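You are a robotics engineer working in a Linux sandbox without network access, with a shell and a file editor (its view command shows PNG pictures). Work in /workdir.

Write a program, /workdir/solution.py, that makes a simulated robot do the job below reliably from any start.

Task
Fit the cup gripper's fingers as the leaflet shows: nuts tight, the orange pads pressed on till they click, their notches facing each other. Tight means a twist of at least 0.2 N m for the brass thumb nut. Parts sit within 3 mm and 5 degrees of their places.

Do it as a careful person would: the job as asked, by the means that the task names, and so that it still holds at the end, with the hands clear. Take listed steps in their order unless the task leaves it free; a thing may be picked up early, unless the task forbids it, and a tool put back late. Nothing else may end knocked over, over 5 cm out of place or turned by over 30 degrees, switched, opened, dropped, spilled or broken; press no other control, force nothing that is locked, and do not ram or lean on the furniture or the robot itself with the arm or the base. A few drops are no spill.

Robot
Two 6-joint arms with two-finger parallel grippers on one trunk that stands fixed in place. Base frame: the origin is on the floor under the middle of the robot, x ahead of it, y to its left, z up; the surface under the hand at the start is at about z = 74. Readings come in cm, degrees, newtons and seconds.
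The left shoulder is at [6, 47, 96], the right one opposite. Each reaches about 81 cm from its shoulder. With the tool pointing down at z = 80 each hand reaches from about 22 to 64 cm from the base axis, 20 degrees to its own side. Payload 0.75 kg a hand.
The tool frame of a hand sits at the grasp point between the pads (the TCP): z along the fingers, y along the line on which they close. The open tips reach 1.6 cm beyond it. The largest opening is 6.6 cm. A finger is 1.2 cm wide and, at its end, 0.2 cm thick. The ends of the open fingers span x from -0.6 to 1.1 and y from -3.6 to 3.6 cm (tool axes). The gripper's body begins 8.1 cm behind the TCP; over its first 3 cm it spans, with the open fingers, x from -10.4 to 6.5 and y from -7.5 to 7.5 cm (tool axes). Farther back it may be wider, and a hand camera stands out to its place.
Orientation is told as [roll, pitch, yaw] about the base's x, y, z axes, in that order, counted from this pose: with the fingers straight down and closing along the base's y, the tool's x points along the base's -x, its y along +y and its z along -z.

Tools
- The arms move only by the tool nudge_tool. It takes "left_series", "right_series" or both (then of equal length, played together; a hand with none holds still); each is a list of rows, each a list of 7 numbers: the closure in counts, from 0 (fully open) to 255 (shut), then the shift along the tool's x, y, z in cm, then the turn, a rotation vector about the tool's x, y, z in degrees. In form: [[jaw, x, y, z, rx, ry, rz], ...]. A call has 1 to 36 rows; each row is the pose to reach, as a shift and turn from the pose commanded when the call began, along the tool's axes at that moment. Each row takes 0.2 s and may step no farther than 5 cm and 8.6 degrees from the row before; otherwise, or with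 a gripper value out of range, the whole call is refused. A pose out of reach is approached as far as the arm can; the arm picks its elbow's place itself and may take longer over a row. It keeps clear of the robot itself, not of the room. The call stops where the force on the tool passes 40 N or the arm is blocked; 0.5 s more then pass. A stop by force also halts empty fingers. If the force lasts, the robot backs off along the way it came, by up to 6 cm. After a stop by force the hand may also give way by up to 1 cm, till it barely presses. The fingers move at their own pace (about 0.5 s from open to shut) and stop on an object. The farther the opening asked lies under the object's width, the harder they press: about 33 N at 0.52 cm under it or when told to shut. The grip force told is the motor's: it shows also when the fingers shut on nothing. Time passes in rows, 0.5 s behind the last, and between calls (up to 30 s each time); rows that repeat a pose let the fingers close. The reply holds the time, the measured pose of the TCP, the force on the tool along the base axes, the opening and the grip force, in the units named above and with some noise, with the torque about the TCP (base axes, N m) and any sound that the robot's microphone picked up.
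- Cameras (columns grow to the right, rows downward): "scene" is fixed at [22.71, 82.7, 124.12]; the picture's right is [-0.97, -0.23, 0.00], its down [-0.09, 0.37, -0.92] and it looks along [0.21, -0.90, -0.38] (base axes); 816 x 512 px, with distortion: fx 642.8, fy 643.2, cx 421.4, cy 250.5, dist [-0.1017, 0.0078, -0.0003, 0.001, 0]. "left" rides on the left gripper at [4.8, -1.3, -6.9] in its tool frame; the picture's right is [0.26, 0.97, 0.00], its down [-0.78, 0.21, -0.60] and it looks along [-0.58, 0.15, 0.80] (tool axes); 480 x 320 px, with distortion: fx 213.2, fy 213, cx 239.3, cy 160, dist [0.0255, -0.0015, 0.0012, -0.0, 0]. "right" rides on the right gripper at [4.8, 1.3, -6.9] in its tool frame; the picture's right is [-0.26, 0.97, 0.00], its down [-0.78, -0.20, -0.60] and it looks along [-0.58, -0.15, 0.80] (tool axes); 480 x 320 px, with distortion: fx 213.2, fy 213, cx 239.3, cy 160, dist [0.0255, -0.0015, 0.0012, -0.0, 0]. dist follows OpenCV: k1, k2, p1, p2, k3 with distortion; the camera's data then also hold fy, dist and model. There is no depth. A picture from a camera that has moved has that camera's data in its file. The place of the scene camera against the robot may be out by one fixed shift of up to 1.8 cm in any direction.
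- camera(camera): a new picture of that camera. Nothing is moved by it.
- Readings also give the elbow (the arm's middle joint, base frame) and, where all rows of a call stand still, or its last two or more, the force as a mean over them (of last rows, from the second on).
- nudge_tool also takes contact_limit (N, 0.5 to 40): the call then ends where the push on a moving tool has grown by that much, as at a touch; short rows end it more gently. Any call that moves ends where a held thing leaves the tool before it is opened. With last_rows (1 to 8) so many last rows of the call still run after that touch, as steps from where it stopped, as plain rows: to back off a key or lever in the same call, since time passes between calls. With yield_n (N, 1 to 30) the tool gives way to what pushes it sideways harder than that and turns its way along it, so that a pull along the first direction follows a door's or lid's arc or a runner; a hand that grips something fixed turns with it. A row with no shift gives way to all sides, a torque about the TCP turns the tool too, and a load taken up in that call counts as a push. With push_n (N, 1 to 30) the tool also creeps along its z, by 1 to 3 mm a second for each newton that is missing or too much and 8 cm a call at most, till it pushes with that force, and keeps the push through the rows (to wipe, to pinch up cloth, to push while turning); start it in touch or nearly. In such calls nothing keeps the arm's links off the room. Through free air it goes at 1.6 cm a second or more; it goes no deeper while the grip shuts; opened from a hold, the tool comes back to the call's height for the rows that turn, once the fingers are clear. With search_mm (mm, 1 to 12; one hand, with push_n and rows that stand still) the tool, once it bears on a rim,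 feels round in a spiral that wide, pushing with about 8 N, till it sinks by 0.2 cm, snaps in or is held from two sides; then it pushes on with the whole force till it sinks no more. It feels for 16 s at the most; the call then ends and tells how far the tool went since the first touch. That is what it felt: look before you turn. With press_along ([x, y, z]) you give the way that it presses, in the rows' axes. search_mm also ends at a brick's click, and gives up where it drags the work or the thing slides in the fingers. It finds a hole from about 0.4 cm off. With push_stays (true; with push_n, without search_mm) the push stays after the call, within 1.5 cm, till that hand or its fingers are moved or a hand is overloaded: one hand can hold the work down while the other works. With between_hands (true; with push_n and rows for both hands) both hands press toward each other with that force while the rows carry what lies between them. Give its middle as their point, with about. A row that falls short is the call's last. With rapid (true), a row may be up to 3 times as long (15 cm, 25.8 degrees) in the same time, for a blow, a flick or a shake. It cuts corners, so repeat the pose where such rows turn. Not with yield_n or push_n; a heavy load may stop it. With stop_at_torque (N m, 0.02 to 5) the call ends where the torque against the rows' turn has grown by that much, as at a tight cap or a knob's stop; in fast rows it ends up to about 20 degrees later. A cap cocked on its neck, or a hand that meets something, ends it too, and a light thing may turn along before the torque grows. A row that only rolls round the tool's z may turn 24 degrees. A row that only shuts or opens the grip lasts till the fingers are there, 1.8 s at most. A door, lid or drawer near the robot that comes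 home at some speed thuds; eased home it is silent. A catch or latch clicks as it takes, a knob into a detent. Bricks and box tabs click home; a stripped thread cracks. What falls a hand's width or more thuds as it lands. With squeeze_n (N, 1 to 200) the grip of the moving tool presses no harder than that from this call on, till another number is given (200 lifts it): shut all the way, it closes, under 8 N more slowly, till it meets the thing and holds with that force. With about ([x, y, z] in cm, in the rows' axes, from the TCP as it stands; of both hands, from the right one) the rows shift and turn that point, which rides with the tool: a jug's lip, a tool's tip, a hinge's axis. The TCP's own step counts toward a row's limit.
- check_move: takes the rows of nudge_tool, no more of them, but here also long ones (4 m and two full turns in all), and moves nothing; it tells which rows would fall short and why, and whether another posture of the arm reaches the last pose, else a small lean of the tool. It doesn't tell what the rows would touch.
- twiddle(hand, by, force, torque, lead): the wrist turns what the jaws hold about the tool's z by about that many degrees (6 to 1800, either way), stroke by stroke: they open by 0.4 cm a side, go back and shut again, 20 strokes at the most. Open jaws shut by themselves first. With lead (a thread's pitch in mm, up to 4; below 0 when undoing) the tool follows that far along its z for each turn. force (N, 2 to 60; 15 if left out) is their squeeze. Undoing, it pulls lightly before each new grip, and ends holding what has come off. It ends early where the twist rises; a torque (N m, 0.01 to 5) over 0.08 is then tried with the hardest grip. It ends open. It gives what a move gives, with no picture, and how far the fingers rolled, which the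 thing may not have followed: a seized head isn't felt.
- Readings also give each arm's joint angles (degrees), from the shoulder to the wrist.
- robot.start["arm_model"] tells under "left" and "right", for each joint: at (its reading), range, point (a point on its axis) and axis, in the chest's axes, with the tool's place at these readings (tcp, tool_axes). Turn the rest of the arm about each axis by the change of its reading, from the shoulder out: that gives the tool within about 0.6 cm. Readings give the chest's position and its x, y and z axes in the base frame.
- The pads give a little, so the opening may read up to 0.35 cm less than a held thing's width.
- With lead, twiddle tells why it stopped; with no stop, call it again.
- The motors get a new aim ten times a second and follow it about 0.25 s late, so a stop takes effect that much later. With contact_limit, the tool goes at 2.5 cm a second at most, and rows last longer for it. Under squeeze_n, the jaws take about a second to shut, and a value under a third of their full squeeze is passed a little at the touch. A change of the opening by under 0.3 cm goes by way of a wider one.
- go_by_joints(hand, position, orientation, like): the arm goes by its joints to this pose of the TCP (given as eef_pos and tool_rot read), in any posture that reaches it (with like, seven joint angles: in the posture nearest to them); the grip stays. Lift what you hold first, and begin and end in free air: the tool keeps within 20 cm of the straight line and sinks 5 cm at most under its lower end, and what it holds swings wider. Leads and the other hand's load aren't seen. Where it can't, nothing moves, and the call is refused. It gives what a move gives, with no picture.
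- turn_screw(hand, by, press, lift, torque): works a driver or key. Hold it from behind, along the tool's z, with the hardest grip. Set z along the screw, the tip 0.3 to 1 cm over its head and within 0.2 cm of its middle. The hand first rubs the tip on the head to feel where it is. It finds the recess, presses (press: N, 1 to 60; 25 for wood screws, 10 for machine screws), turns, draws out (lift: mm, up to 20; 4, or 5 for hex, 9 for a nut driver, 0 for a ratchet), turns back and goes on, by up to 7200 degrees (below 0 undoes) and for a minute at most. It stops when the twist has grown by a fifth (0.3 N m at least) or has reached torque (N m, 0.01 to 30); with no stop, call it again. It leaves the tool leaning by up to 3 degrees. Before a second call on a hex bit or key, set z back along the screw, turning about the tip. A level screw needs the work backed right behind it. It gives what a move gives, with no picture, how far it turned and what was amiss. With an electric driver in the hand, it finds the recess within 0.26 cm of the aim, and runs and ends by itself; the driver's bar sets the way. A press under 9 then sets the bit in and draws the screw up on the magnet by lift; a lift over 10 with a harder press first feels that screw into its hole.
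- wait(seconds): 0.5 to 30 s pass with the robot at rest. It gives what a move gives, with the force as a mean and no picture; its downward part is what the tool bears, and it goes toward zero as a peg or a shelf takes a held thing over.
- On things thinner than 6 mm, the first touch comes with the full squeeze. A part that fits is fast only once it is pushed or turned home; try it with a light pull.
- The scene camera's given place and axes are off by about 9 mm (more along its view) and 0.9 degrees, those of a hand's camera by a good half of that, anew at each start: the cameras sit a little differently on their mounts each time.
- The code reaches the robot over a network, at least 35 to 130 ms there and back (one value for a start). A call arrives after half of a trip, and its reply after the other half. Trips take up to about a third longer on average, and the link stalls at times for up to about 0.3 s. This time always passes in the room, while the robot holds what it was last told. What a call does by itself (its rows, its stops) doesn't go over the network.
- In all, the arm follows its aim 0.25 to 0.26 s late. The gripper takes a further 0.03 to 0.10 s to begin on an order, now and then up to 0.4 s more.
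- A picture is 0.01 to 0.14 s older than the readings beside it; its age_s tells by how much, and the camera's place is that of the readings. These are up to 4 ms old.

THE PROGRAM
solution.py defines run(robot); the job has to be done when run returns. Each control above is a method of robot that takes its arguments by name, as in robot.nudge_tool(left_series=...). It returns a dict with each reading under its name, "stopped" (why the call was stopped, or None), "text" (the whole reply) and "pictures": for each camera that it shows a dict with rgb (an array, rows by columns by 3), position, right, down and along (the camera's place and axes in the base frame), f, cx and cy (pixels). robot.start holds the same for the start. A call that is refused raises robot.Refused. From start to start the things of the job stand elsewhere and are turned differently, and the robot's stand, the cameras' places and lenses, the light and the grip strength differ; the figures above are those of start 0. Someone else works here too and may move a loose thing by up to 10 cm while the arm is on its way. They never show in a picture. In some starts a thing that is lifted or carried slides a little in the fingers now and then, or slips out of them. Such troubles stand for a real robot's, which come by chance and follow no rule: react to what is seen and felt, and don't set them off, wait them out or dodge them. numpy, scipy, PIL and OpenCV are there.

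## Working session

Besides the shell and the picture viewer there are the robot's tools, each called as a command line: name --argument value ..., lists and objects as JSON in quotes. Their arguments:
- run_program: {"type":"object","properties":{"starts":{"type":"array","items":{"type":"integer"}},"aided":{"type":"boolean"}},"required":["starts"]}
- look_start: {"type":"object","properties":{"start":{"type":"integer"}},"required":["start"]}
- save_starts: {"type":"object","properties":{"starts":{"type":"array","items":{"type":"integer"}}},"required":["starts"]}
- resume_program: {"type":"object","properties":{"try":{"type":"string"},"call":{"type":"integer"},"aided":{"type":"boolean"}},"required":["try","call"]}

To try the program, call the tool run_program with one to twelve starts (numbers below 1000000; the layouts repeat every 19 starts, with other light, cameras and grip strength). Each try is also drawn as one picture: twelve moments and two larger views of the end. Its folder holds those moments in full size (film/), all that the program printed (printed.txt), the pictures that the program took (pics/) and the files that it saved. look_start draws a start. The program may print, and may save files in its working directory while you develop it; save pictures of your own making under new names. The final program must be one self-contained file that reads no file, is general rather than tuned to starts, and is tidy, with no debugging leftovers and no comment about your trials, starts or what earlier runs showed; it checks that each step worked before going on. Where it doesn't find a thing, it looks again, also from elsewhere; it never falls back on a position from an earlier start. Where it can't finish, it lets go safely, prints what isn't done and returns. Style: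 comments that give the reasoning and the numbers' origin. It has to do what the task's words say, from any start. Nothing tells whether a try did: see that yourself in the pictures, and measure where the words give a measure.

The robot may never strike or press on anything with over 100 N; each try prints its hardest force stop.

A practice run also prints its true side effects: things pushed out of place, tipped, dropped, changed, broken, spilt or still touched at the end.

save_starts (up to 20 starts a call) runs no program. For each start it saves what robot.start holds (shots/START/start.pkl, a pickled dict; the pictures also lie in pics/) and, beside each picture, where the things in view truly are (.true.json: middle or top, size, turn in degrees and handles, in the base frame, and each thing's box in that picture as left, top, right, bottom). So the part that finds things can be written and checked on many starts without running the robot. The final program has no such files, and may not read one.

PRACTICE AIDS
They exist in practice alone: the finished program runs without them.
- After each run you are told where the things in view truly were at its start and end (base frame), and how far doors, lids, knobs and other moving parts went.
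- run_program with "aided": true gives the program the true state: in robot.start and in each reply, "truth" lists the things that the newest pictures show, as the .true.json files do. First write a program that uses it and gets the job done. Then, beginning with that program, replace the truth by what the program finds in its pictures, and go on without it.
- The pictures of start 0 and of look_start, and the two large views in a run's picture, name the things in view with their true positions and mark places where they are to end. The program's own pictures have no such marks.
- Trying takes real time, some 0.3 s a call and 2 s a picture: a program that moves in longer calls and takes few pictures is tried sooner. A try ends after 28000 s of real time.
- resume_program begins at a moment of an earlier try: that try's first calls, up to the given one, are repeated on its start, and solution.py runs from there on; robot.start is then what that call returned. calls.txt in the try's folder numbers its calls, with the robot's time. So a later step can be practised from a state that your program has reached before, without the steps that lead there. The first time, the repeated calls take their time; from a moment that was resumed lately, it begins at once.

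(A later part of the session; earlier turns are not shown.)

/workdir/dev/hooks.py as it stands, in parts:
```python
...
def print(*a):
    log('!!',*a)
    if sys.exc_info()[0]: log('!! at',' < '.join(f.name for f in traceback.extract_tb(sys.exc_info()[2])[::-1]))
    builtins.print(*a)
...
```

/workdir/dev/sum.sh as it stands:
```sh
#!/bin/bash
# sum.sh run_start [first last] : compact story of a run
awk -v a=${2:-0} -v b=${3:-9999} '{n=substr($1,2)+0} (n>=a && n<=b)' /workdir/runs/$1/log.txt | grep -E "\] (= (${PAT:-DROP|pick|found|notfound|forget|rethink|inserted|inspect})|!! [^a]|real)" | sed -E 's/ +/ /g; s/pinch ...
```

```bash
cd /workdir; for s in 20 22 28; do echo "--- $s"; W=130 dev/sum.sh 026_start$s | head -45; done
```

```text
--- 20
29 pick right dowel [43.2 -2.4 76.2 ] [0. 0. 0.] TRUE [42.4, -2.5, 76.2] -83.0 0 cost 1.8  1.2 lean 30 SEAT
42 DROP dowel right [44.0 1.9 97.3] [-1.8 -3.7 76.8] TRUE [43.3, 2.0, 97.4] -80.0 4
44!!  dropped on purpose
44 forget dowel right [44.0 1.9 97.3] [-1.8 -3.7 76.8]
79 found dowel [51.3 1.9 74.5] [-0.1 90. -176.8] TRUE [50.5, 2.0, 74.6] -87.0 90
79 pick left dowel [33.4 32.8 76.1] [0. 0.1 0. ] TRUE [32.6, 32.9, 76.2] 15.0 0 cost 0.3  1.2 lean 7 SEAT
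107 inserted dowel [46.1 6.7 84.6] [0.1 -0.1 135. ] TRUE [45.3, 6.8, 84.6] 45.0 0 [0.1 0.0 0.1]
107 pick right finger [55.3 -3.6 78. ] [-0.1 0.1 2.3] TRUE [54.6, -3.7, 78.0] 2.0 0 cost 1.3  1.4 lean 15 st
120 DROP finger right [52.1 -4.5 88.4] [-3.2 -3.7 25.8] TRUE [51.3, -4.5, 88.4] 26.0 5
122!!  dropped on purpose
122 forget finger right [52.1 -4.5 88.4] [-3.2 -3.7 25.8]
153 found finger [56.0 -5.4 78.0] [-0.2 0.1 70.1] TRUE [55.2, -5.5, 78.0] 70.0 0
153 pick right finger [56.0 -5.4 78.0] [-0.2 0.1 70.1] TRUE [55.2, -5.5, 78.0] 70.0 0 cost 1.1  3.2 lean 22 st
174 pick left finger [35.1 -1.4 77.9] [0.2 -0.2 -86.2] TRUE [34.4, -1.5, 78.0] -86.0 0 cost 0.3  1.4 lean 8 st
194 pick left nut [55.6 21.1 74.7] [0.2 -0.1 -0. ] TRUE [54.9, 21.1, 74.8] -117.0 0 cost 1.5  2.6 lean 7 st
204 DROP nut left [56.0 21.1 79.1] [0.2 -0.1 22.5] TRUE [55.1, 21.0, 79.2] -116.0 0
206!!  dropped on purpose
206 forget nut left [56.0 21.1 79.1] [0.2 -0.1 22.5] TRUE [54.4, 22.6, 75.4] -154.0 90
237 found nut [55.1 22.6 75.3] [178.7 90. -65.5] TRUE [54.4, 22.6, 75.4] -154.0 90
237 pick left nut [55.1 22.6 75.3] [178.7 90. -65.5] TRUE [54.4, 22.6, 75.4] -154.0 90 cost -1.1  2.6 lean 6 skew 1 st
259 pick left nut [33.8 9.8 75.3] [-179.7 90. -150.3] TRUE [33.0, 9.9, 75.4] 121.0 90 cost 0.5  2.6 lean 0 st
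278 pick left nut [34.6 8.2 75.3] [-179.9 90. -150.1] TRUE [33.8, 8.3, 75.4] 120.0 90 cost 0.5  2.6 lean 7 st
299 pick left nut [34.6 8.3 75.3] [179.9 90. -149.9] TRUE [33.9, 8.4, 75.4] 120.0 90 cost 0.5  2.6 lean 7 st
313 DROP nut left [34.6 8. 78.4 ] [-16.3 -89.5 136.2] TRUE [33.9, 8.0, 78.4] 30.0 90
315!!  dropped on purpose
315 forget nut left [34.6 8. 78.4 ] [-16.3 -89.5 136.2] TRUE [33.9, 8.0, 75.4] 29.0 90
360 found nut [35.2 7.6 74.5] [-3.3 1.6 -0. ] TRUE [33.9, 8.0, 75.4] 29.0 90
360 pick left nut [35.2 7.6 74.5] [-3.3 1.6 -0. ] TRUE [33.9, 8.0, 75.4] 29.0 90 cost 1.2  2.6 lean 5 st
381!!  something may have been moved
381 pick left nut [35.2 7.6 74.5] [-2.8 1.8 -0. ] TRUE [33.9, 8.0, 75.4] 29.0 90 cost 1.0  2.6 lean 5 st
397!!  something may have been moved
397 pick left nut [35.2 7.7 74.5] [-2.8 2.2 -0. ] TRUE [33.9, 8.0, 75.4] 29.0 90 cost 1.7  2.6 lean 4 st
420 forget nut [34.4 8.3 74.5] [-3. 1.8 -0. ] TRUE [33.9, 8.0, 75.4] 29.0 90
420!!  something may have been moved
447 found nut [34.6 8.0 75.3] [-0.9 90. -62.5] TRUE [33.9, 8.0, 75.4] 29.0 90
447 pick left nut [34.6 8.0 75.3] [-0.9 90. -62.5] TRUE [33.9, 8.0, 75.4] 29.0 90 cost 1.8  2.6 lean 23 st
466 pick right nut [33.1 -4.1 75.3] [-0.1 90. -59.9] TRUE [32.4, -4.2, 75.4] 30.0 90 cost 0.5  2.6 lean 0 st
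488 pick right nut [35.7 -10. 75.3] [-0.1 90. -119.9] TRUE [34.9, -9.9, 75.4] -30.0 90 cost 0.9  2.6 lean 7 st
507 pick right nut [35.9 -9.9 75.3] [0.2 -90. 90.2] TRUE [35.2, -9.9, 75.4] 0.0 90 cost 0.3  2.6 lean 0 st
526 pick right nut [36.0 -10.1 75.3] [0.1 90. -120.1] TRUE [35.3, -10.1, 75.4] -30.0 90 cost 0.1  2.6 lean 0 st
545 pick right nut [36.2 -10.1 75.3] [0. -90. 60.] TRUE [35.5, -10.1, 75.4] -30.0 90 cost 0.1  2.6 lean 0 st
564 pick right nut [35.7 -9.8 75.3] [-0.1 -90. 60. ] TRUE [34.9, -9.8, 75.4] -30.0 90 cost 0.5  2.6 lean 7 st
583 pick right nut [35.2 -10.0 75.3] [-0.3 90. -89.7] TRUE [34.4, -10.0, 75.4] 1.0 90 cost 0.2  2.6 lean 8 st
602 pick right nut [35.7 -11.5 75.3] [0.1 -90. 60. ] TRUE [34.8, -11.4, 75.4] -30.0 90 cost 0.2  2.6 lean 7 st
621 pick right nut [36.0 -11.3 75.3] [-0.1 90. -119.9] TRUE [35.2, -11.2, 75.4] -30.0 90 cost 0.9  2.6 lean 0 st
--- 22
28 pick left dowel [59.7 26.5 76.2 ] [0. 0. 0.] TRUE [59.6, 26.3, 76.2] -134.0 0 cost 0.6  1.2 lean 15 SEAT
58 inserted dowel [50.4 4.4 84.6 ] [-0.1 -0. -44.8] TRUE [50.3, 4.2, 84.6] -166.0 0 [0.0 0. 0.1 ]
58 pick right dowel [43.7 -14.7 76.1] [-0.1 -0.2 0. ] TRUE [43.5, -15.0, 76.2] -140.0 0 cost 0.3  1.2 lean 15 SEAT
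71 DROP dowel right [49.8 -8.2 91.4] [0. 0.8 -134.6] TRUE [49.7, -8.6, 91.5] -132.0 0
73!!  dropped on purpose
73 forget dowel right [49.8 -8.2 91.4] [0. 0.8 -134.6]
106 found dowel [61.9 -4.2 74.5] [0.6 90. -157. ] TRUE [61.4, -4.7, 74.6] 112.0 90
106 pick left pad [36.3 4.9 75.4] [-0.6 0.4 -120.3] TRUE [36.2, 4.7, 75.5] -119.0 0 cost 0.3  3.4 lean 1 st
115 forget pad [36.3 4.9 75.4] [-0.6 0.4 -120.3]
115!!  the pad is not where it was
143 found pad [29.4 10.8 75.4] [-0.1 0.2 -126.7] TRUE [29.3, 10.6, 75.5] -127.0 0
143 pick left pad [39.1 11.2 75.4] [-0.6 -0.4 138.8] TRUE [39.0, 10.9, 75.5] 139.0 0 cost 0.6  3.4 lean 7 st
163 pick left pad [37.7 6.1 75.5 ] [0. -0. 120.4] TRUE [37.7, 5.9, 75.5] 120.0 0 cost 0.4  3.4 lean 0 st
175 DROP pad left [37.7 8.2 84.7 ] [-0.1 2.4 125.1] TRUE [37.6, 8.1, 84.7] 125.0 3
177!!  dropped on purpose
177 forget pad left [37.7 8.2 84.7 ] [-0.1 2.4 125.1]
210 found pad [42.6 -0.6 75.8] [-0.3 16.2 151.7] TRUE [42.5, -0.9, 75.9] 151.0 16
210 pick left pad [42.6 -0.6 75.8] [-0.3 16.2 151.7] TRUE [42.5, -0.9, 75.9] 151.0 16 cost 0.6  3.4 lean 16 st
229 pick right nut [34.7 -11.4 74.7] [-0.1 -0.2 0. ] TRUE [34.5, -11.7, 74.8] 47.0 0 cost 0.5  2.6 lean 0 st
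249 pick right nut [33.8 -6.9 74.8 ] [0. -0. -120.] TRUE [33.7, -7.2, 74.8] 53.0 0 cost 0.5  2.6 lean 7 st
268 pick right nut [33.7 -6.6 74.8 ] [0. -0. -120.] TRUE [33.6, -6.9, 74.8] 52.0 0 cost 0.6  2.6 lean 0 st
281 DROP nut right [33.4 -6.7 77.9] [-0.1 0.1 -119.6] TRUE [33.4, -7.0, 78.0] 52.0 1
283!!  dropped on purpose
283 forget nut right [33.4 -6.7 77.9] [-0.1 0.1 -119.6] TRUE [33.4, -7.0, 74.8] 52.0 0
312 found nut [33.5 -6.7 74.7] [0. 0. 0.] TRUE [33.4, -7.0, 74.8] 52.0 0
312 pick right nut [33.5 -6.7 74.7] [0. 0. 0.] TRUE [33.4, -7.0, 74.8] 52.0 0 cost 0.5  2.6 lean 8 st
331 pick right nut [33.7 -6.7 74.8 ] [0. -0. -120.] TRUE [33.7, -7.0, 74.8] 51.0 0 cost 1.4  2.6 lean 7 st
350 pick right nut [33.6 -6.5 74.8 ] [0. -0. -120.] TRUE [33.6, -6.8, 74.8] 50.0 0 cost 0.6  2.6 lean 7 st
369 pick right nut [33.6 -6.8 74.8 ] [0. 0. 60.] TRUE [33.5, -7.0, 74.8] 58.0 0 cost 0.7  2.6 lean 7 st
388 pick right nut [33.8 -6.4 74.8 ] [0. -0. -120.] TRUE [33.8, -6.6, 74.8] 59.0 0 cost 0.8  2.6 lean 7 st
407 pick right nut [33.4 -6.8 74.8 ] [0. -0. -120.] TRUE [33.3, -7.0, 74.8] 65.0 0 cost 0.7  2.6 lean 7 st
417 DROP nut right [33.0 -7.2 79.7] [-0.2 -0.8 -118.6] TRUE [32.9, -7.4, 79.8] 66.0 1
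419!!  dropped on purpose
419 forget nut right [33.0 -7.2 79.7] [-0.2 -0.8 -118.6]
446 found nut [30.0 -10.3 74.7] [-179.9 -0. 143.6] TRUE [29.9, -10.4, 74.8] -154.0 180
446 pick right finger [35.8 -20.0 77.9] [-0.2 0.1 1.7] TRUE [35.6, -20.2, 78.0] 1.0 0 cost 0.4  3.2 lean 7 st
466 pick right nut [30.0 -10.3 74.7] [-179.8 0.2 143.6] TRUE [29.9, -10.4, 74.8] -154.0 180 cost -0.7  2.6 lean 1 st
485 pick right nut [33.7 -7. 74.8] [-180. 0. 150.] TRUE [33.5, -7.1, 74.8] -148.0 180 cost -0.7  2.6 lean 0 st
504 pick right nut [33.7 -6.9 74.8 ] [-180. -0. -165.] TRUE [33.6, -7.1, 74.8] -103.0 180 cost -0.7  2.6 lean 4 st
523 pick right nut [33.8 -6.5 74.8 ] [180. -0. -120.] TRUE [33.7, -6.7, 74.8] -56.0 180 cost -0.7  2.6 lean 0 st
542 pick right nut [33.5 -6.8 74.8 ] [-180. 0. -180.] TRUE [33.4, -7.0, 74.8] -116.0 180 cost -0.7  2.6 lean 1 st
561 pick right nut [33.6 -6.9 74.8 ] [180. 0. 30.] TRUE [33.5, -7.1, 74.8] 96.0 180 cost -0.7  2.6 lean 1 st
580 pick right nut [33.5 -6.9 74.8 ] [180. -0. -15.] TRUE [33.4, -7.0, 74.8] 50.0 180 cost -0.7  2.6 lean 1 st
599 pick right nut [33.6 -6.9 74.8 ] [180. -0. -30.] TRUE [33.4, -7.1, 74.8] 35.0 180 cost -0.7  2.6 lean 1 st
608!!  something may have been moved
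--- 28
29 pick left dowel [37.7 26.8 76.2 ] [0. 0. 0.] TRUE [37.0, 26.6, 76.2] -7.0 0 cost 0.7  1.2 lean 22 SEAT
42 DROP dowel left [49.5 6.3 98.8] [-2.6 3.4 103.9] TRUE [48.7, 6.0, 98.9] 127.0 4
44!!  dropped on purpose
44 forget dowel left [49.5 6.3 98.8] [-2.6 3.4 103.9]
72 found dowel [47.6 5.4 75.1] [-0.1 90. 0.3]
72 pick left dowel [47.6 5.4 75.1] [-0.1 90. 0.3] cost 5.2  1.2 lean 30 SEAT
84!!  something may have been moved
84 pick left dowel [47.5 5.4 75.1] [0.2 89.9 -0. ] cost 5.4  1.2 lean 30 SEAT
92!!  the grip on the dowel missed
95 pick left dowel [47.5 5.4 75.1] [0.2 89.9 -0. ] cost 5.2  1.2 lean 30 SEAT
107!!  the grip on the dowel missed
110 pick left dowel [38.5 -11.0 76.2] [-0.2 0.2 -0. ] TRUE [37.7, -11.3, 76.2] -139.0 0 cost 1.9  1.2 lean 23 SEAT
119!!  something may have been moved
119 pick right dowel [38.4 -11.1 76.2] [-0.3 0.3 -0. ] TRUE [37.7, -11.3, 76.2] -139.0 0 cost 2.4  1.2 lean 30 SEAT
149 inserted dowel [51.0 4.4 84.6 ] [0.1 -0. -149.9] TRUE [50.3, 4.2, 84.6] -81.0 0 [0.0 0. 0.0]
149 pick right nut [42.5 -9.9 74.8 ] [-0.2 -0.1 0. ] TRUE [41.8, -10.1, 74.8] 13.0 0 cost 1.2  2.6 lean 15 st
168 pick left pad [30.6 10.7 75.5] [-0.3 0.3 -161.9] TRUE [29.9, 10.5, 75.5] -163.0 0 cost 0.4  3.4 lean 7 st
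183 DROP pad left [36.5 6.8 78.4] [0. -0.4 -60.3] TRUE [35.8, 6.6, 78.4] -61.0 0
185!!  dropped on purpose
185 forget pad left [36.5 6.8 78.4] [0. -0.4 -60.3] TRUE [35.8, 6.6, 75.5] -61.0 0
205 rethink pad [36.6 6.6 75.5 ] [0. 0. -55.] TRUE [35.8, 6.6, 75.5] -61.0 0
209 found pad [36.5 6.8 75.5] [0.2 0. -59.7] TRUE [35.8, 6.6, 75.5] -61.0 0
209 pick left pad [36.5 6.8 75.5] [0.2 0. -59.7] TRUE [35.8, 6.6, 75.5] -61.0 0 cost 1.5  3.4 lean 15 st
228 pick left pad [36.5 6.5 75.5] [0.1 0. -59.5] TRUE [35.8, 6.3, 75.5] -60.0 0 cost 1.0  3.4 lean 15 st
247 pick left pad [32.1 12.5 75.5] [-0. 0.1 -60.3] TRUE [31.4, 12.3, 75.5] -60.0 0 cost 0.8  3.4 lean 15 st
266 pick left pad [31.7 12.7 75.5] [-0. 0. -30.1] TRUE [31.0, 12.4, 75.5] -30.0 0 cost 0.3  3.4 lean 7 st
285 pick left pad [36.5 6.6 75.5] [0. 0.2 -59.9] TRUE [35.8, 6.4, 75.5] -60.0 0 cost 0.6  3.4 lean 0 st
304 pick left pad [32.0 12.6 75.5] [-0. 0.3 -59.5] TRUE [31.3, 12.4, 75.5] -60.0 0 cost 0.6  3.4 lean 7 st
323 pick left pad [36.5 6.7 75.5] [0. 0.2 -60.1] TRUE [35.8, 6.5, 75.5] -60.0 0 cost 0.3  3.4 lean 7 st
342 pick left pad [36.5 6.6 75.5] [0. 0.2 -59.5] TRUE [35.8, 6.4, 75.5] -60.0 0 cost 1.0  3.4 lean 7 st
361 pick left pad [36.5 6.5 75.5] [-0. 0.2 -59.8] TRUE [35.9, 6.3, 75.5] -60.0 0 cost 0.4  3.4 lean 0 st
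382 pick left pad [31.7 12.7 75.5] [0. 0.3 -59.8] TRUE [31.1, 12.5, 75.5] -60.0 0 cost 0.5  3.4 lean 15 st
401 pick left pad [31.7 12.6 75.5] [-0. 0. -30.2] TRUE [31.0, 12.4, 75.5] -30.0 0 cost 1.0  3.4 lean 15 st
420 pick left pad [31.8 12.5 75.5] [-0. 0.1 -29.3] TRUE [31.1, 12.3, 75.5] -30.0 0 cost 0.4  3.4 lean 7 st
432 DROP pad left [34.9 8.6 82.7] [0.3 -1.9 -48.6] TRUE [34.2, 8.3, 82.7] -48.0 1
434!!  dropped on purpose
434 forget pad left [34.9 8.6 82.7] [0.3 -1.9 -48.6]
462 found pad [35.2 8.6 75.5] [0.3 -0.1 -40.4] TRUE [34.6, 8.4, 75.5] -41.0 0
462 pick left pad [35.2 8.6 75.5] [0.3 -0.1 -40.4] TRUE [34.6, 8.4, 75.5] -41.0 0 cost 0.6  3.4 lean 8 st
482 pick left pad [36.5 6.7 75.5] [0. 0.1 -59.9] TRUE [35.8, 6.4, 75.5] -60.0 0 cost 0.3  3.4 lean 7 st
501 pick left pad [36.4 6.5 75.5] [0. 0.2 -59.3] TRUE [35.8, 6.2, 75.5] -59.0 0 cost 0.5  3.4 lean 8 st
520 pick left pad [32.0 12.6 75.5] [-0.1 0.3 -59.8] TRUE [31.3, 12.3, 75.5] -60.0 0 cost 0.7  3.4 lean 8 st
539 pick left pad [31.9 12.7 75.5] [-0. 0.3 -59.7] TRUE [31.2, 12.4, 75.5] -60.0 0 cost 1.3  3.4 lean 0 st
558 pick left pad [32.0 12.7 75.5] [-0. 0.3 -60.3] TRUE [31.4, 12.4, 75.5] -60.0 0 cost 1.5  3.4 lean 15 st
577 pick left pad [36.5 6.5 75.5] [0. 0. -60.] TRUE [35.9, 6.1, 75.5] -60.0 0 cost 0.4  3.4 lean 15 st
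```

```bash
cd /workdir; for s in 0 4 7; do echo "--- $s"; PAT="found|notfound|forget|rethink" W=160 dev/sum.sh 024_start$s | head -20; done; du -sh runs; df -h . | tail -1
```

```text
--- 0
105!!  stopped in row 1 (left hand): the held thing left the tool; the commanded pose is now the measured one
118 found finger [31.1 -4.2 77.9] [0. -0.1 -0.4] TRUE [31.1, -4.3, 78.0] 0.0 0
118 found finger [35.0 27.8 77.9] [-0.1 -0.1 107.7] TRUE [35.1, 27.7, 78.0] 108.0 0
509!!  stopped in row 2 (left hand): the held thing left the tool; the commanded pose is now the measured one
530 found pad [41.5 11.0 75.4] [-0.2 0.3 -42. ] TRUE [41.5, 10.9, 75.5] -42.0 0
530 found pad [27.9 7.8 75.5] [0.1 0.1 -154.5] TRUE [27.9, 7.7, 75.5] 24.0 0
609!!  the pad is not where it was
628 found pad [50.2 1.2 92.0] [-0.4 -0.1 89.4] TRUE [50.2, 1.2, 92.1] 89.0 0
628 found pad [34.2 0.7 75.5] [0.1 0.1 119.5] TRUE [34.3, 0.5, 75.5] 120.0 0
679!! Done: dowels and fingers seated, nuts tightened, pads clicked on.
679real 1385 s cpu 301 s
--- 4
41!!  stopped in row 3 (left hand): the held thing left the tool; the commanded pose is now the measured one
57 found dowel [26.8 33.3 76.2 ] [0. 0. 0.] TRUE [26.7, 33.2, 76.2] -95.0 0
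57 found dowel [61.7 24.5 76.2 ] [-0. 0. -0.] TRUE [61.6, 24.3, 76.2] 63.0 0
591!! Done: dowels and fingers seated, nuts tightened, pads clicked on.
591real 1287 s cpu 272 s
--- 7
102!!  stopped in row 18 (left hand): the held thing left the tool; the commanded pose is now the measured one
139 found finger [45.0 4.2 77.9] [0. 0. 86.9] TRUE [45.3, 3.7, 78.0] 86.0 0
179 found finger [34.1 12.5 78. ] [0.1 0.1 -180. ] TRUE [34.4, 12.1, 78.0] 180.0 0
179 found finger [57.6 16.5 77.9] [-0.1 0.1 -163.6] TRUE [57.9, 16.0, 78.0] -164.0 0
193!!  something may have been moved
209 found pad [33.3 -18.5 75.4] [-0.2 0. 2.8] TRUE [33.4, -19.0, 75.5] 2.0 0
209 found pad [60.8 22.1 75.5] [0.1 0.1 -138. ] TRUE [61.2, 21.4, 75.5] -138.0 0
729!! Done: dowels and fingers seated, nuts tightened, pads clicked on.
729real 1602 s cpu 399 s
4.1G	runs
/dev/vda        252G  5.7G   76G   8% /
```

```bash
cd /workdir; for s in 20 22 25 28 32 35; do echo "--- $s"; grep -E "search dowel|= (found|notfound|confirm.*dowel|DROP dowel)|pic.*(do|DO)" runs/026_start$s/log.txt | awk '{n=substr($1,2)+0} n>40 && n<175' | sed -E 's/ +/ /g; s/ bo:[^ ]*//; s/ (pa|nu|fi|bl|le):[^ ]*//g' | cut -c1-130 | tr '\n' ';' | cut -c1-1700; echo; done
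```

```text
--- 20
[41 104] pic r DO:26/0.93/2.3/0.3;[42 107] = DROP dowel right [44.06 1.98 97.39] [-1.8 -3.7 76.8] TRUE [43.3, 2.0, 97.4] -80.0 4;[66 151] search dowel 0.43 (array([51.39, 1.93, 74.59]), array([-1., 0., 0.]));[73 172] search dowel 0.46 (array([51.3 , 1.94, 74.59]), array([-1., 0., 0.]));[79 193] = confirm True dowel [51.33 1.96 74.58] [ -0.1 90. -176.8] TRUE [50.5, 2.0, 74.6] -87.0 90;[79 193] = found dowel [51.33 1.96 74.58] [ -0.1 90. -176.8] TRUE [50.5, 2.0, 74.6] -87.0 90;[79 193] = pick left dowel [33.48 32.8 76.18] [0. 0.1 0. ] TRUE [32.6, 32.9, 76.2] 15.0 0 cost 0.3 pinch [0. 0. 3.6] 1.2 lean 7 sk;[82 230] pic l DO:38/0.84/2.1/0.8;[85 233] pic l DO:45/0.91/1.8/0.2;[87 235] pic l DO:61/0.90/0.6/0.7;[91 239] pic l DO:48/0.86/1.7/0.5;[93 243] pic l DO:48/0.92/0.8/0.4;[95 245] pic l DO:48/0.98/0.8/0.4;[97 246] pic l DO:49/0.96/0.7/0.4;[99 247] pic l DO:50/0.96/0.7/0.2;[103 251] pic l DO:33/0.81/0.8/0.2;[107 255] pic l DO:26/0.75/1.8/1.1 DO:26/0.72/7.8/0.3;[153 376] = found finger [56.01 -5.43 78.02] [-0.2 0.1 70.1] TRUE [55.2, -5.5, 78.0] 70.0 0;

--- 22
[42 93] pic l DO:48/1.00/0.7/0.3;[44 96] pic l DO:48/0.98/0.7/0.2;[46 97] pic l DO:46/0.94/0.7/0.2;[48 98] pic l DO:47/0.98/0.7/0.2;[50 99] pic l DO:46/0.98/0.7/0.2;[54 103] pic l DO:26/0.97/0.7/0.2;[58 107] pic l DO:27/0.93/2.5/0.3;[58 107] = pick right dowel [ 43.78 -14.73 76.18] [-0.1 -0.2 0. ] TRUE [43.5, -15.0, 76.2] -140.0 0 cost 0.3 pinch [0. 0. 3.6] 1.2;[62 128] pic r DO:44/0.88/1.8/0.7;[64 129] pic r DO:51/0.85/1.8/0.4;[66 131] pic r DO:69/0.90/0.7/0.5;[70 135] pic r DO:56/0.94/1.7/0.5;[71 138] = DROP dowel right [49.85 -8.29 91.48] [ 0. 0.8 -134.6] TRUE [49.7, -8.6, 91.5] -132.0 0;[78 147] pic r do:12/0.44/2.9/0.2;[80 150] pic r do:22/0.31/2.4/1.3;[83 158] pic r do:26/0.32/3.0/0.6;[85 160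] pic r do:15/0.42/1.8/1.4;[85 160] = confirm False dowel [50.5 -7.91 84.6 ] [ 0. 0. -89.8];[99 185] search dowel 0.44 (array([61.69, -4.38, 74.59]), array([-1., 0., 0.]));[102 198] search dowel 0.32 (array([61.6 , -4.41, 74.59]), array([-1., 0., 0.]));[106 206] = confirm True dowel [61.98 -4.27 74.59] [ 0.6 90. -157. ] TRUE [61.4, -4.7, 74.6] 112.0 90;[106 206] = found dowel [61.98 -4.27 74.59] [ 0.6 90. -157. ] TRUE [61.4, -4.7, 74.6] 112.0 90;[121 265] pic l do:15/0.29/0.3/0.0;[143 330] = found pad [29.43 10.82 75.47] [ -0.1 0.2 -126.7] TRUE [29.3, 10.6, 75.5] -127.0 0;

--- 25
[42 103] pic l DO:26/0.74/1.9/0.7 DO:27/0.84/8.7/0.7;[43 109] = DROP dowel left [53.5 -1.04 94.45] [ -0.9 1.9 119.4] TRUE [53.9, -0.9, 94.5] -45.0 2;[64 146] search dowel 0.15 (array([50.97, 8.04, 75.19]), array([-1., 0., 0.]));[66 154] pic l do:35/0.44/2.7/1.0;[68 158] pic l do:30/0.43/3.1/1.2;[70 163] pic l do:28/0.28/3.3/0.8;[70 163] search dowel 0.13 (array([50.24, 4.07, 76.8 ]), array([0., 0., 1.]));[72 168] pic l do:37/0.26/3.9/0.5;[74 174] pic l do:21/0.37/3.2/2.2;[79 187] pic l do:32/0.41/0.7/0.6;[79 187] = confirm False dowel [49.98 4.09 76.8 ] [-0. -0. 0.];[81 189] pic l do:24/0.46/3.9/3.3;[89 212] pic l do:25/0.45/1.8/1.5;[89 212] = confirm False dowel [49.98 4.38 77.13] [-6. 9.2 -0.5];[89 212] search dowel 0.16 (array([52.28, -4.38, 75.19]), array([-1., 0., 0.]));[93 224] search dowel 0.16 (array([52.31, -4.28, 75.19]), array([-1., 0., 0.]));[95 231] pic l do:36/0.29/3.5/1.0;[100 241] = confirm True dowel [51.69 -4.19 75.18] [ -0.4 90. -18.3];[100 241] = found dowel [51.69 -4.19 75.18] [ -0.4 90. -18.3];[100 241] = pick right dowel [51.69 -4.19 75.18] [ -0.4 90. -18.3] cost 6.3 pinch [0. 0. 3.6] 1.2 lean 30 skew 0 station None;[104 274] pic r DO:51/0.41/1.7/0.4 DO:51/0.48/7.2/1.3 DO:51/0.54/10.1/2.1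;[107 279] pic r DO:36/0.41/1.1/0.6 DO:34/0.61/4.8/1.8;[107 279] = confirm True dowel [52.51 -3.87 75.18] [ -0.5 90. -17.5];

--- 28
[41 101] pic l DO:29/0.96/2.2/0.9;[42 107] = DROP dowel left [49.51 6.32 98.85] [ -2.6 3.4 103.9] TRUE [48.7, 6.0, 98.9] 127.0 4;[60 137] search dowel 0.13 (array([46.49, 3.3 , 75.19]), array([-1., 0., 0.]));[64 151] pic r do:39/0.46/0.7/0.6;[68 157] pic r do:38/0.46/0.7/0.3;[68 157] search dowel 0.14 (array([47.43, 5.41, 75.19]), array([-1., 0., 0.]));[72 170] = confirm True dowel [47.63 5.45 75.19] [-0.1 90. 0.3];[72 170] = found dowel [47.63 5.45 75.19] [-0.1 90. 0.3];[72 170] = pick left dowel [47.63 5.45 75.19] [-0.1 90. 0.3] cost 5.2 pinch [0. 0. 3.6] 1.2 lean 30 skew 0 station None;[76 200] pic l DO:51/0.71/1.6/0.6 DO:52/0.70/7.3/0.2;[78 202] pic l DO:59/0.72/1.8/0.2 DO:60/0.74/8.4/0.2;[80 205] pic l DO:68/0.33/0.7/1.1 DO:53/0.42/10.0/1.6 DO:63/0.47/14.5/1.7;[84 211] pic l DO:37/0.68/0.4/0.5 DO:37/0.71/5.1/0.2;[84 211] = confirm True dowel [47.59 5.48 75.18] [ 0.2 89.9 -0. ];[84 211] = pick left dowel [47.59 5.48 75.18] [ 0.2 89.9 -0. ] cost 5.4 pinch [0. 0. 3.6] 1.2 lean 30 skew 0 station None;[87 244] pic l DO:53/0.54/1.6/0.2 DO:53/0.56/7.6/0.1 DO:53/0.56/10.5/0.0;[89 247] pic l DO:60/0.60/1.8/0.3 DO:48/0.33/8.4/2.1;[91 249] pic l DO:68/0.41/0.7/1.2 DO:53/0.46/10.0/1.6 DO:64/0.50/14.5/1.6;[95 256] = pick left dowel [47.56 5.48 75.18] [ 0.2 89.9 -0. ] cost 5.2 pinch [0. 0. 3.6] 1.2 lean 30 skew 0 station None;[98 278] pic l DO:52/0.68/1.6/0.3 DO:52/0.66/7.4/0.1;[100 281] pic l DO:59/0.62/1.8/0.3 DO:61/0.64/8.4/0.1;[102 283] pic l DO:67/0.51/0.7/1.2 DO:56/0.40/9.9/1.3 DO:54/0.51/14.3/1.6;[104 285] pic l DO:68/0.52/0.6/0.9 DO:68/0.48/9.8/0.3 DO:63/0.53/14.2/1.7;[106 288] pic l DO:68/0.60/0.5/0.5 DO:52/0.46/9.9/1.5;[110 294] = pick left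 dowel [ 38.54 -11.09 76.21] [-

--- 32
[41 97] pic l DO:51/0.77/1.8/2.0;[43 100] pic l DO:52/0.97/0.8/0.7;[44 102] = DROP dowel left [45.77 4.59 89.07] [ 0.1 0.1 135.3] TRUE [44.9, 4.5, 89.0] 137.0 0;[53 115] pic l do:21/0.28/2.3/0.4;[55 120] pic l do:21/0.42/1.9/0.8;[57 125] = confirm True dowel [46.07 4.29 83.86] [ 0. 0.3 90. ];

--- 35
[44 95] pic l DO:25/0.75/1.9/0.7 DO:26/0.84/9.0/0.6;[45 99] = DROP dowel left [51.65 9.46 99.71] [ 12. 10.9 -85.3] TRUE [51.8, 9.1, 99.7] 167.0 16;[63 128] search dowel 0.15 (array([51.63, 8.29, 75.19]), array([-1., 0., 0.]));[65 137] pic r do:31/0.43/2.7/0.9;[67 143] pic r do:36/0.33/3.5/4.5;[70 154] pic r do:37/0.31/3.0/3.6;[70 154] search dowel 0.14 (array([51.81, 10.28, 75.19]), array([-1., 0., 0.]));[74 164] pic r do:33/0.36/0.8/0.7;[76 168] pic r do:31/0.46/0.8/0.3;[76 168] = confirm False dowel [51.81 10.12 75.18] [-0.5 90. -0.5];[81 177] = confirm True dowel [51.9 10.4 74.85] [ 0.7 86.7 -0.9];[81 177] = found dowel [51.9 10.4 74.85] [ 0.7 86.7 -0.9];[81 177] = pick left dowel [40.31 24.73 76.18] [-0. 0.1 0. ] TRUE [40.4, 24.4, 76.2] 134.0 0 cost 2.4 pinch [0. 0. 3.6] 1.2 lean 3;[85 216] pic l DO:32/0.82/1.6/0.3;[87 217] pic l DO:35/0.70/1.7/0.1 DO:35/0.66/8.3/0.1;[89 219] pic l DO:39/0.69/0.6/0.3 DO:39/0.72/10.0/0.1;[91 221] pic l DO:40/0.72/0.4/0.1 DO:40/0.70/10.1/0.1;[95 225] pic l DO:24/0.61/1.9/0.4 DO:27/0.91/9.1/0.6;[97 230] pic l DO:26/0.77/0.9/0.9;[99 233] pic l DO:26/0.65/0.9/0.3 DO:25/0.90/8.6/0.1;[101 234] pic l DO:24/0.71/1.0/0.2 DO:25/0.90/8.8/0.1;[103 236] pic l DO:25/0.79/0.9/0.1;[105 237] pic l DO:24/0.85/0.9/0.3;[111 249] pic l DO:24/0.73/0.9/0.2 DO:24/0.73/8.7/0.2;[115 254] pic l DO:20/0.88/1.8/0.8;
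```

```bash
cd /workdir; for s in 25 28 32 35; do echo "--- $s"; ls runs/026_start$s | grep search | tr '\n' ' '; python3 - <<EOF
import pickle
R=pickle.load(open('runs/026_start$s/rec.pkl','rb')) if __import__('os').path.exists('runs/026_start$s/rec.pkl') else []
last=None
for i,(n,k,o) in enumerate(R):
    L=[(t['centre'],t['tilt']) for t in o.get('truth') or [] if 'steel dowel' in t['name'] and t['tilt']>20]
    if L and (last is None or max(abs(a-b) for a,b in zip(L[0][0],last))>.5): print(i,L); last=L[0][0]
EOF
done
```

```text
--- 25
search_064.pkl search_070.pkl search_089.pkl search_093.pkl --- 28
search_060.pkl search_068.pkl search_202.pkl search_205.pkl search_448.pkl search_458.pkl 42 [([56.8, -5.0, 74.9], 82)]
--- 32
search_218.pkl search_227.pkl search_514.pkl search_524.pkl search_536.pkl search_544.pkl search_562.pkl search_570.pkl search_581.pkl search_590.pkl search_629.pkl search_638.pkl search_655.pkl search_665.pkl search_731.pkl search_742.pkl 44 [([53.0, 8.3, 74.7], 89)]
--- 35
search_063.pkl search_070.pkl search_209.pkl search_220.pkl search_351.pkl search_360.pkl search_524.pkl search_533.pkl search_597.pkl search_605.pkl search_691.pkl search_700.pkl 45 [([12.6, 3.9, 14.7], 88)]
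46 [([11.9, 3.8, 14.6], 90)]
```

```bash
cd /workdir; W=150 PAT="DROP|pick|found|notfound|inserted|set " dev/sum.sh 026_start35 170 720 | head -40; echo; W=150 dev/sum.sh 026_start37 | grep -B2 -A3 "no clear" | head -40; tail -5 runs/026_start25/printed.txt | cut -c1-300
```

```text
180 set finger [33.7 20.4 78.0] [-0.2 -0.1 -120.2] TRUE [33.9, 20.1, 78.0] -120.0 0
180 pick left finger [33.7 20.4 78.0] [-0.2 -0.1 -120.2] TRUE [33.9, 20.1, 78.0] -120.0 0 cost 0.3  3.2 lean 0 st
192 DROP finger left [32.4 17.8 82.6] [-0.2 -1. -166.7] TRUE [32.6, 17.5, 82.5] -167.0 0
194!!  dropped on purpose
224 found finger [32.4 17.9 78.0] [0.1 -0. -167.4] TRUE [32.6, 17.6, 78.0] -167.0 0
224 pick left finger [32.4 17.9 78.0] [0.1 -0. -167.4] TRUE [32.6, 17.6, 78.0] -167.0 0 cost 0.2  1.4 lean 7 st
245 set finger [33.6 20.6 78. ] [-0.1 -0.1 -119.9] TRUE [33.8, 20.3, 78.0] -120.0 0
245 pick left finger [33.6 20.6 78. ] [-0.1 -0.1 -119.9] TRUE [33.8, 20.3, 78.0] -120.0 0 cost 0.3  3.2 lean 8 st
264 set finger [41.8 1.0 78. ] [-0.1 0.1 -60.1] TRUE [42.0, 0.7, 78.0] -60.0 0
264 pick left finger [41.8 1.0 78. ] [-0.1 0.1 -60.1] TRUE [42.0, 0.7, 78.0] -60.0 0 cost 0.2  3.2 lean 7 st
290 set finger [42.6 0.0 77.9] [0.1 0. -59.7] TRUE [42.8, -0.2, 78.0] -59.0 0
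290 pick left finger [42.6 0.0 77.9] [0.1 0. -59.7] TRUE [42.8, -0.2, 78.0] -59.0 0 cost 0.4  3.2 lean 0 st
309 set finger [32.8 16.1 78. ] [-0.1 0. -60.1] TRUE [33.0, 15.9, 78.0] -60.0 0
309 pick left finger [32.8 16.1 78. ] [-0.1 0. -60.1] TRUE [33.0, 15.9, 78.0] -60.0 0 cost 0.1  3.2 lean 0 st
328 set finger [32.6 16.1 78.0] [-0.1 0.1 -60.4] TRUE [32.8, 15.8, 78.0] -60.0 0
328 pick left finger [32.6 16.1 78.0] [-0.1 0.1 -60.4] TRUE [32.8, 15.8, 78.0] -60.0 0 cost 0.2  1.4 lean 8 st
340!!  stopped in row 9 (left hand): the held thing left the tool; the commanded pose is now the measured one
364 found finger [32.4 19.9 78. ] [0.1 -0. -91.8] TRUE [32.6, 19.6, 78.0] -92.0 0
364 pick left finger [32.4 19.9 78. ] [0.1 -0. -91.8] TRUE [32.6, 19.6, 78.0] -92.0 0 cost 0.2  1.4 lean 7 st
383 set finger [33.7 22.0 78.0] [-0.1 -0.1 -120.2] TRUE [33.9, 21.7, 78.0] -120.0 0
383 pick left finger [33.7 22.0 78.0] [-0.1 -0.1 -120.2] TRUE [33.9, 21.7, 78.0] -120.0 0 cost 0.2  1.4 lean 8 st
402 set finger [33.6 22.1 78. ] [-0.1 -0.1 -120.3] TRUE [33.8, 21.8, 78.0] -120.0 0
402 pick left finger [33.6 22.1 78. ] [-0.1 -0.1 -120.3] TRUE [33.8, 21.8, 78.0] -120.0 0 cost 0.2  3.2 lean 7 st
421 set finger [32.9 16.0 78.0] [-0.1 0.1 -60.3] TRUE [33.1, 15.7, 78.0] -60.0 0
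421 pick left finger [32.9 16.0 78.0] [-0.1 0.1 -60.3] TRUE [33.1, 15.7, 78.0] -60.0 0 cost 0.1  3.2 lean 8 st
440 set finger [32.9 16.1 78. ] [-0.1 0.1 -59.9] TRUE [33.1, 15.8, 78.0] -60.0 0
440 pick left finger [32.9 16.1 78. ] [-0.1 0.1 -59.9] TRUE [33.1, 15.8, 78.0] -60.0 0 cost 0.5  1.4 lean 7 st
459 set finger [32.5 14.9 78. ] [0. 0.1 30.4] TRUE [32.7, 14.6, 78.0] 30.0 0
459 pick left finger [32.5 14.9 78. ] [0. 0.1 30.4] TRUE [32.7, 14.6, 78.0] 30.0 0 cost 0.3  3.2 lean 0 st
478 set finger [32.8 16.1 78. ] [-0.1 0. -60.3] TRUE [33.1, 15.8, 78.0] -60.0 0
478 pick left finger [32.8 16.1 78. ] [-0.1 0. -60.3] TRUE [33.1, 15.8, 78.0] -60.0 0 cost 0.1  3.2 lean 0 st
497 set finger [32.7 16.0 78. ] [-0.1 0.1 -60.2] TRUE [32.9, 15.7, 78.0] -60.0 0
497 pick left finger [32.7 16.0 78. ] [-0.1 0.1 -60.2] TRUE [32.9, 15.7, 78.0] -60.0 0 cost 0.4  1.4 lean 8 st
511 DROP finger left [33.7 15.5 81.4] [2.5 -1. 9.6] TRUE [33.9, 15.3, 81.4] 10.0 2
513!!  dropped on purpose
537 found finger [34.2 22.9 75.6] [-89.8 0. 0.1] TRUE [34.5, 22.6, 75.6] 0.0 90
537 pick left finger [34.2 22.9 75.6] [-89.8 0. 0.1] TRUE [34.5, 22.6, 75.6] 0.0 90 cost 0.6  1.4 lean 0 st
557 set finger [36.8 11.9 75.6] [-90.2 0.1 29.8] TRUE [37.1, 11.5, 75.6] 30.0 90
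557 pick left finger [36.8 11.9 75.6] [-90.2 0.1 29.8] TRUE [37.1, 11.5, 75.6] 30.0 90 cost 0.2  1.4 lean 0 st
576 set finger [35.4 13.3 75.6] [-90.3 0.1 28.8] TRUE [35.7, 12.9, 75.6] 29.0 90

68 found dowel [49.5 -6.3 74.5] [179.9 90. 106.7] TRUE [49.7, -6.6, 74.6] 18.0 90
68 pick right dowel [49.5 -6.3 74.5] [179.9 90. 106.7] TRUE [49.7, -6.6, 74.6] 18.0 90 cost -0.1  1.2 lean 46 skew 9 st
69!!  no clear way for the right hand
69 pick right dowel [49.5 -6.3 74.5] [179.9 90. 106.7] TRUE [49.7, -6.6, 74.6] 18.0 90 cost -0.1  1.2 lean 45 skew 7 st
70!!  no clear way for the right hand
70 pick right dowel [49.5 -6.3 74.5] [179.9 90. 106.7] TRUE [49.7, -6.6, 74.6] 18.0 90 cost -0.1  1.2 lean 45 skew 11 st
71!!  no clear way for the right hand
71 pick right dowel [49.5 -6.3 74.5] [179.9 90. 106.7] TRUE [49.7, -6.6, 74.6] 18.0 90 cost -0.1  1.2 lean 44 skew 13 st
72!!  no clear way for the right hand
72 pick right dowel [49.5 -6.3 74.5] [179.9 90. 106.7] TRUE [49.7, -6.6, 74.6] 18.0 90 cost -0.1  1.2 lean 46 skew 8 st
73!!  no clear way for the right hand
73 pick right dowel [49.5 -6.3 74.5] [179.9 90. 106.7] TRUE [49.7, -6.6, 74.6] 18.0 90 cost -0.2  1.2 lean 53 st
96 pick right dowel [32.9 -10.8 76.2 ] [0. 0. 165.] TRUE [33.1, -10.9, 76.2] -36.0 0 cost 2.1  1.2 lean 22 SEAT
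122 inserted dowel [55.1 -3.0 84.6 ] [0. -0. -134.8] TRUE [55.3, -3.2, 84.6] -98.0 0 [0.0 0. 0.0]
--
397 found nut [53.0 13.1 74.7] [-180. 0.1 146.5] TRUE [53.3, 12.9, 74.8] 49.0 180
397 pick left nut [53.0 13.1 74.7] [-180. 0.1 146.5] TRUE [53.3, 12.9, 74.8] 49.0 180 cost -0.2  2.6 lean 45 skew 4 st
398!!  no clear way for the left hand
398 pick left nut [53.0 13.1 74.7] [-180. 0.1 146.5] TRUE [53.3, 12.9, 74.8] 49.0 180 cost -0.1  2.6 lean 46 skew 4 st
399!!  no clear way for the left hand
399 pick right pad [42.4 -9.0 75.4] [0.1 0. 129.9] TRUE [42.6, -9.2, 75.5] 130.0 0 cost 0.8  3.4 lean 15 st
421 pick left nut [53.0 13.1 74.7] [-180. 0.1 146.5] TRUE [53.3, 12.9, 74.8] 49.0 180 cost -0.2  2.6 lean 49 skew 2 st
423!!  no clear way for the left hand
423 pick left nut [53.0 13.1 74.7] [-180. 0.1 146.5] TRUE [53.3, 12.9, 74.8] 49.0 180 cost -0.2  2.6 lean 46 skew 3 st
424!!  no clear way for the left hand
424 pick left nut [53.0 13.1 74.7] [-180. 0.1 146.5] TRUE [53.3, 12.9, 74.8] 49.0 180 cost -0.2  2.6 lean 53 skew 1 st
443 pick left nut [32.4 18.6 75.3] [90. -75. -30.6] TRUE [32.7, 18.6, 75.4] 150.0 90 cost 4.2  2.6 lean 30 SEAT
472 inserted nut [55.1 14.1 86.7] [0. -0.1 0.2] TRUE [55.3, 14.0, 86.7] -58.0 0 [0.0 0.8 0.0]
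Trying again, since dropped on purpose
Trying again, since the dowel has been moved
```

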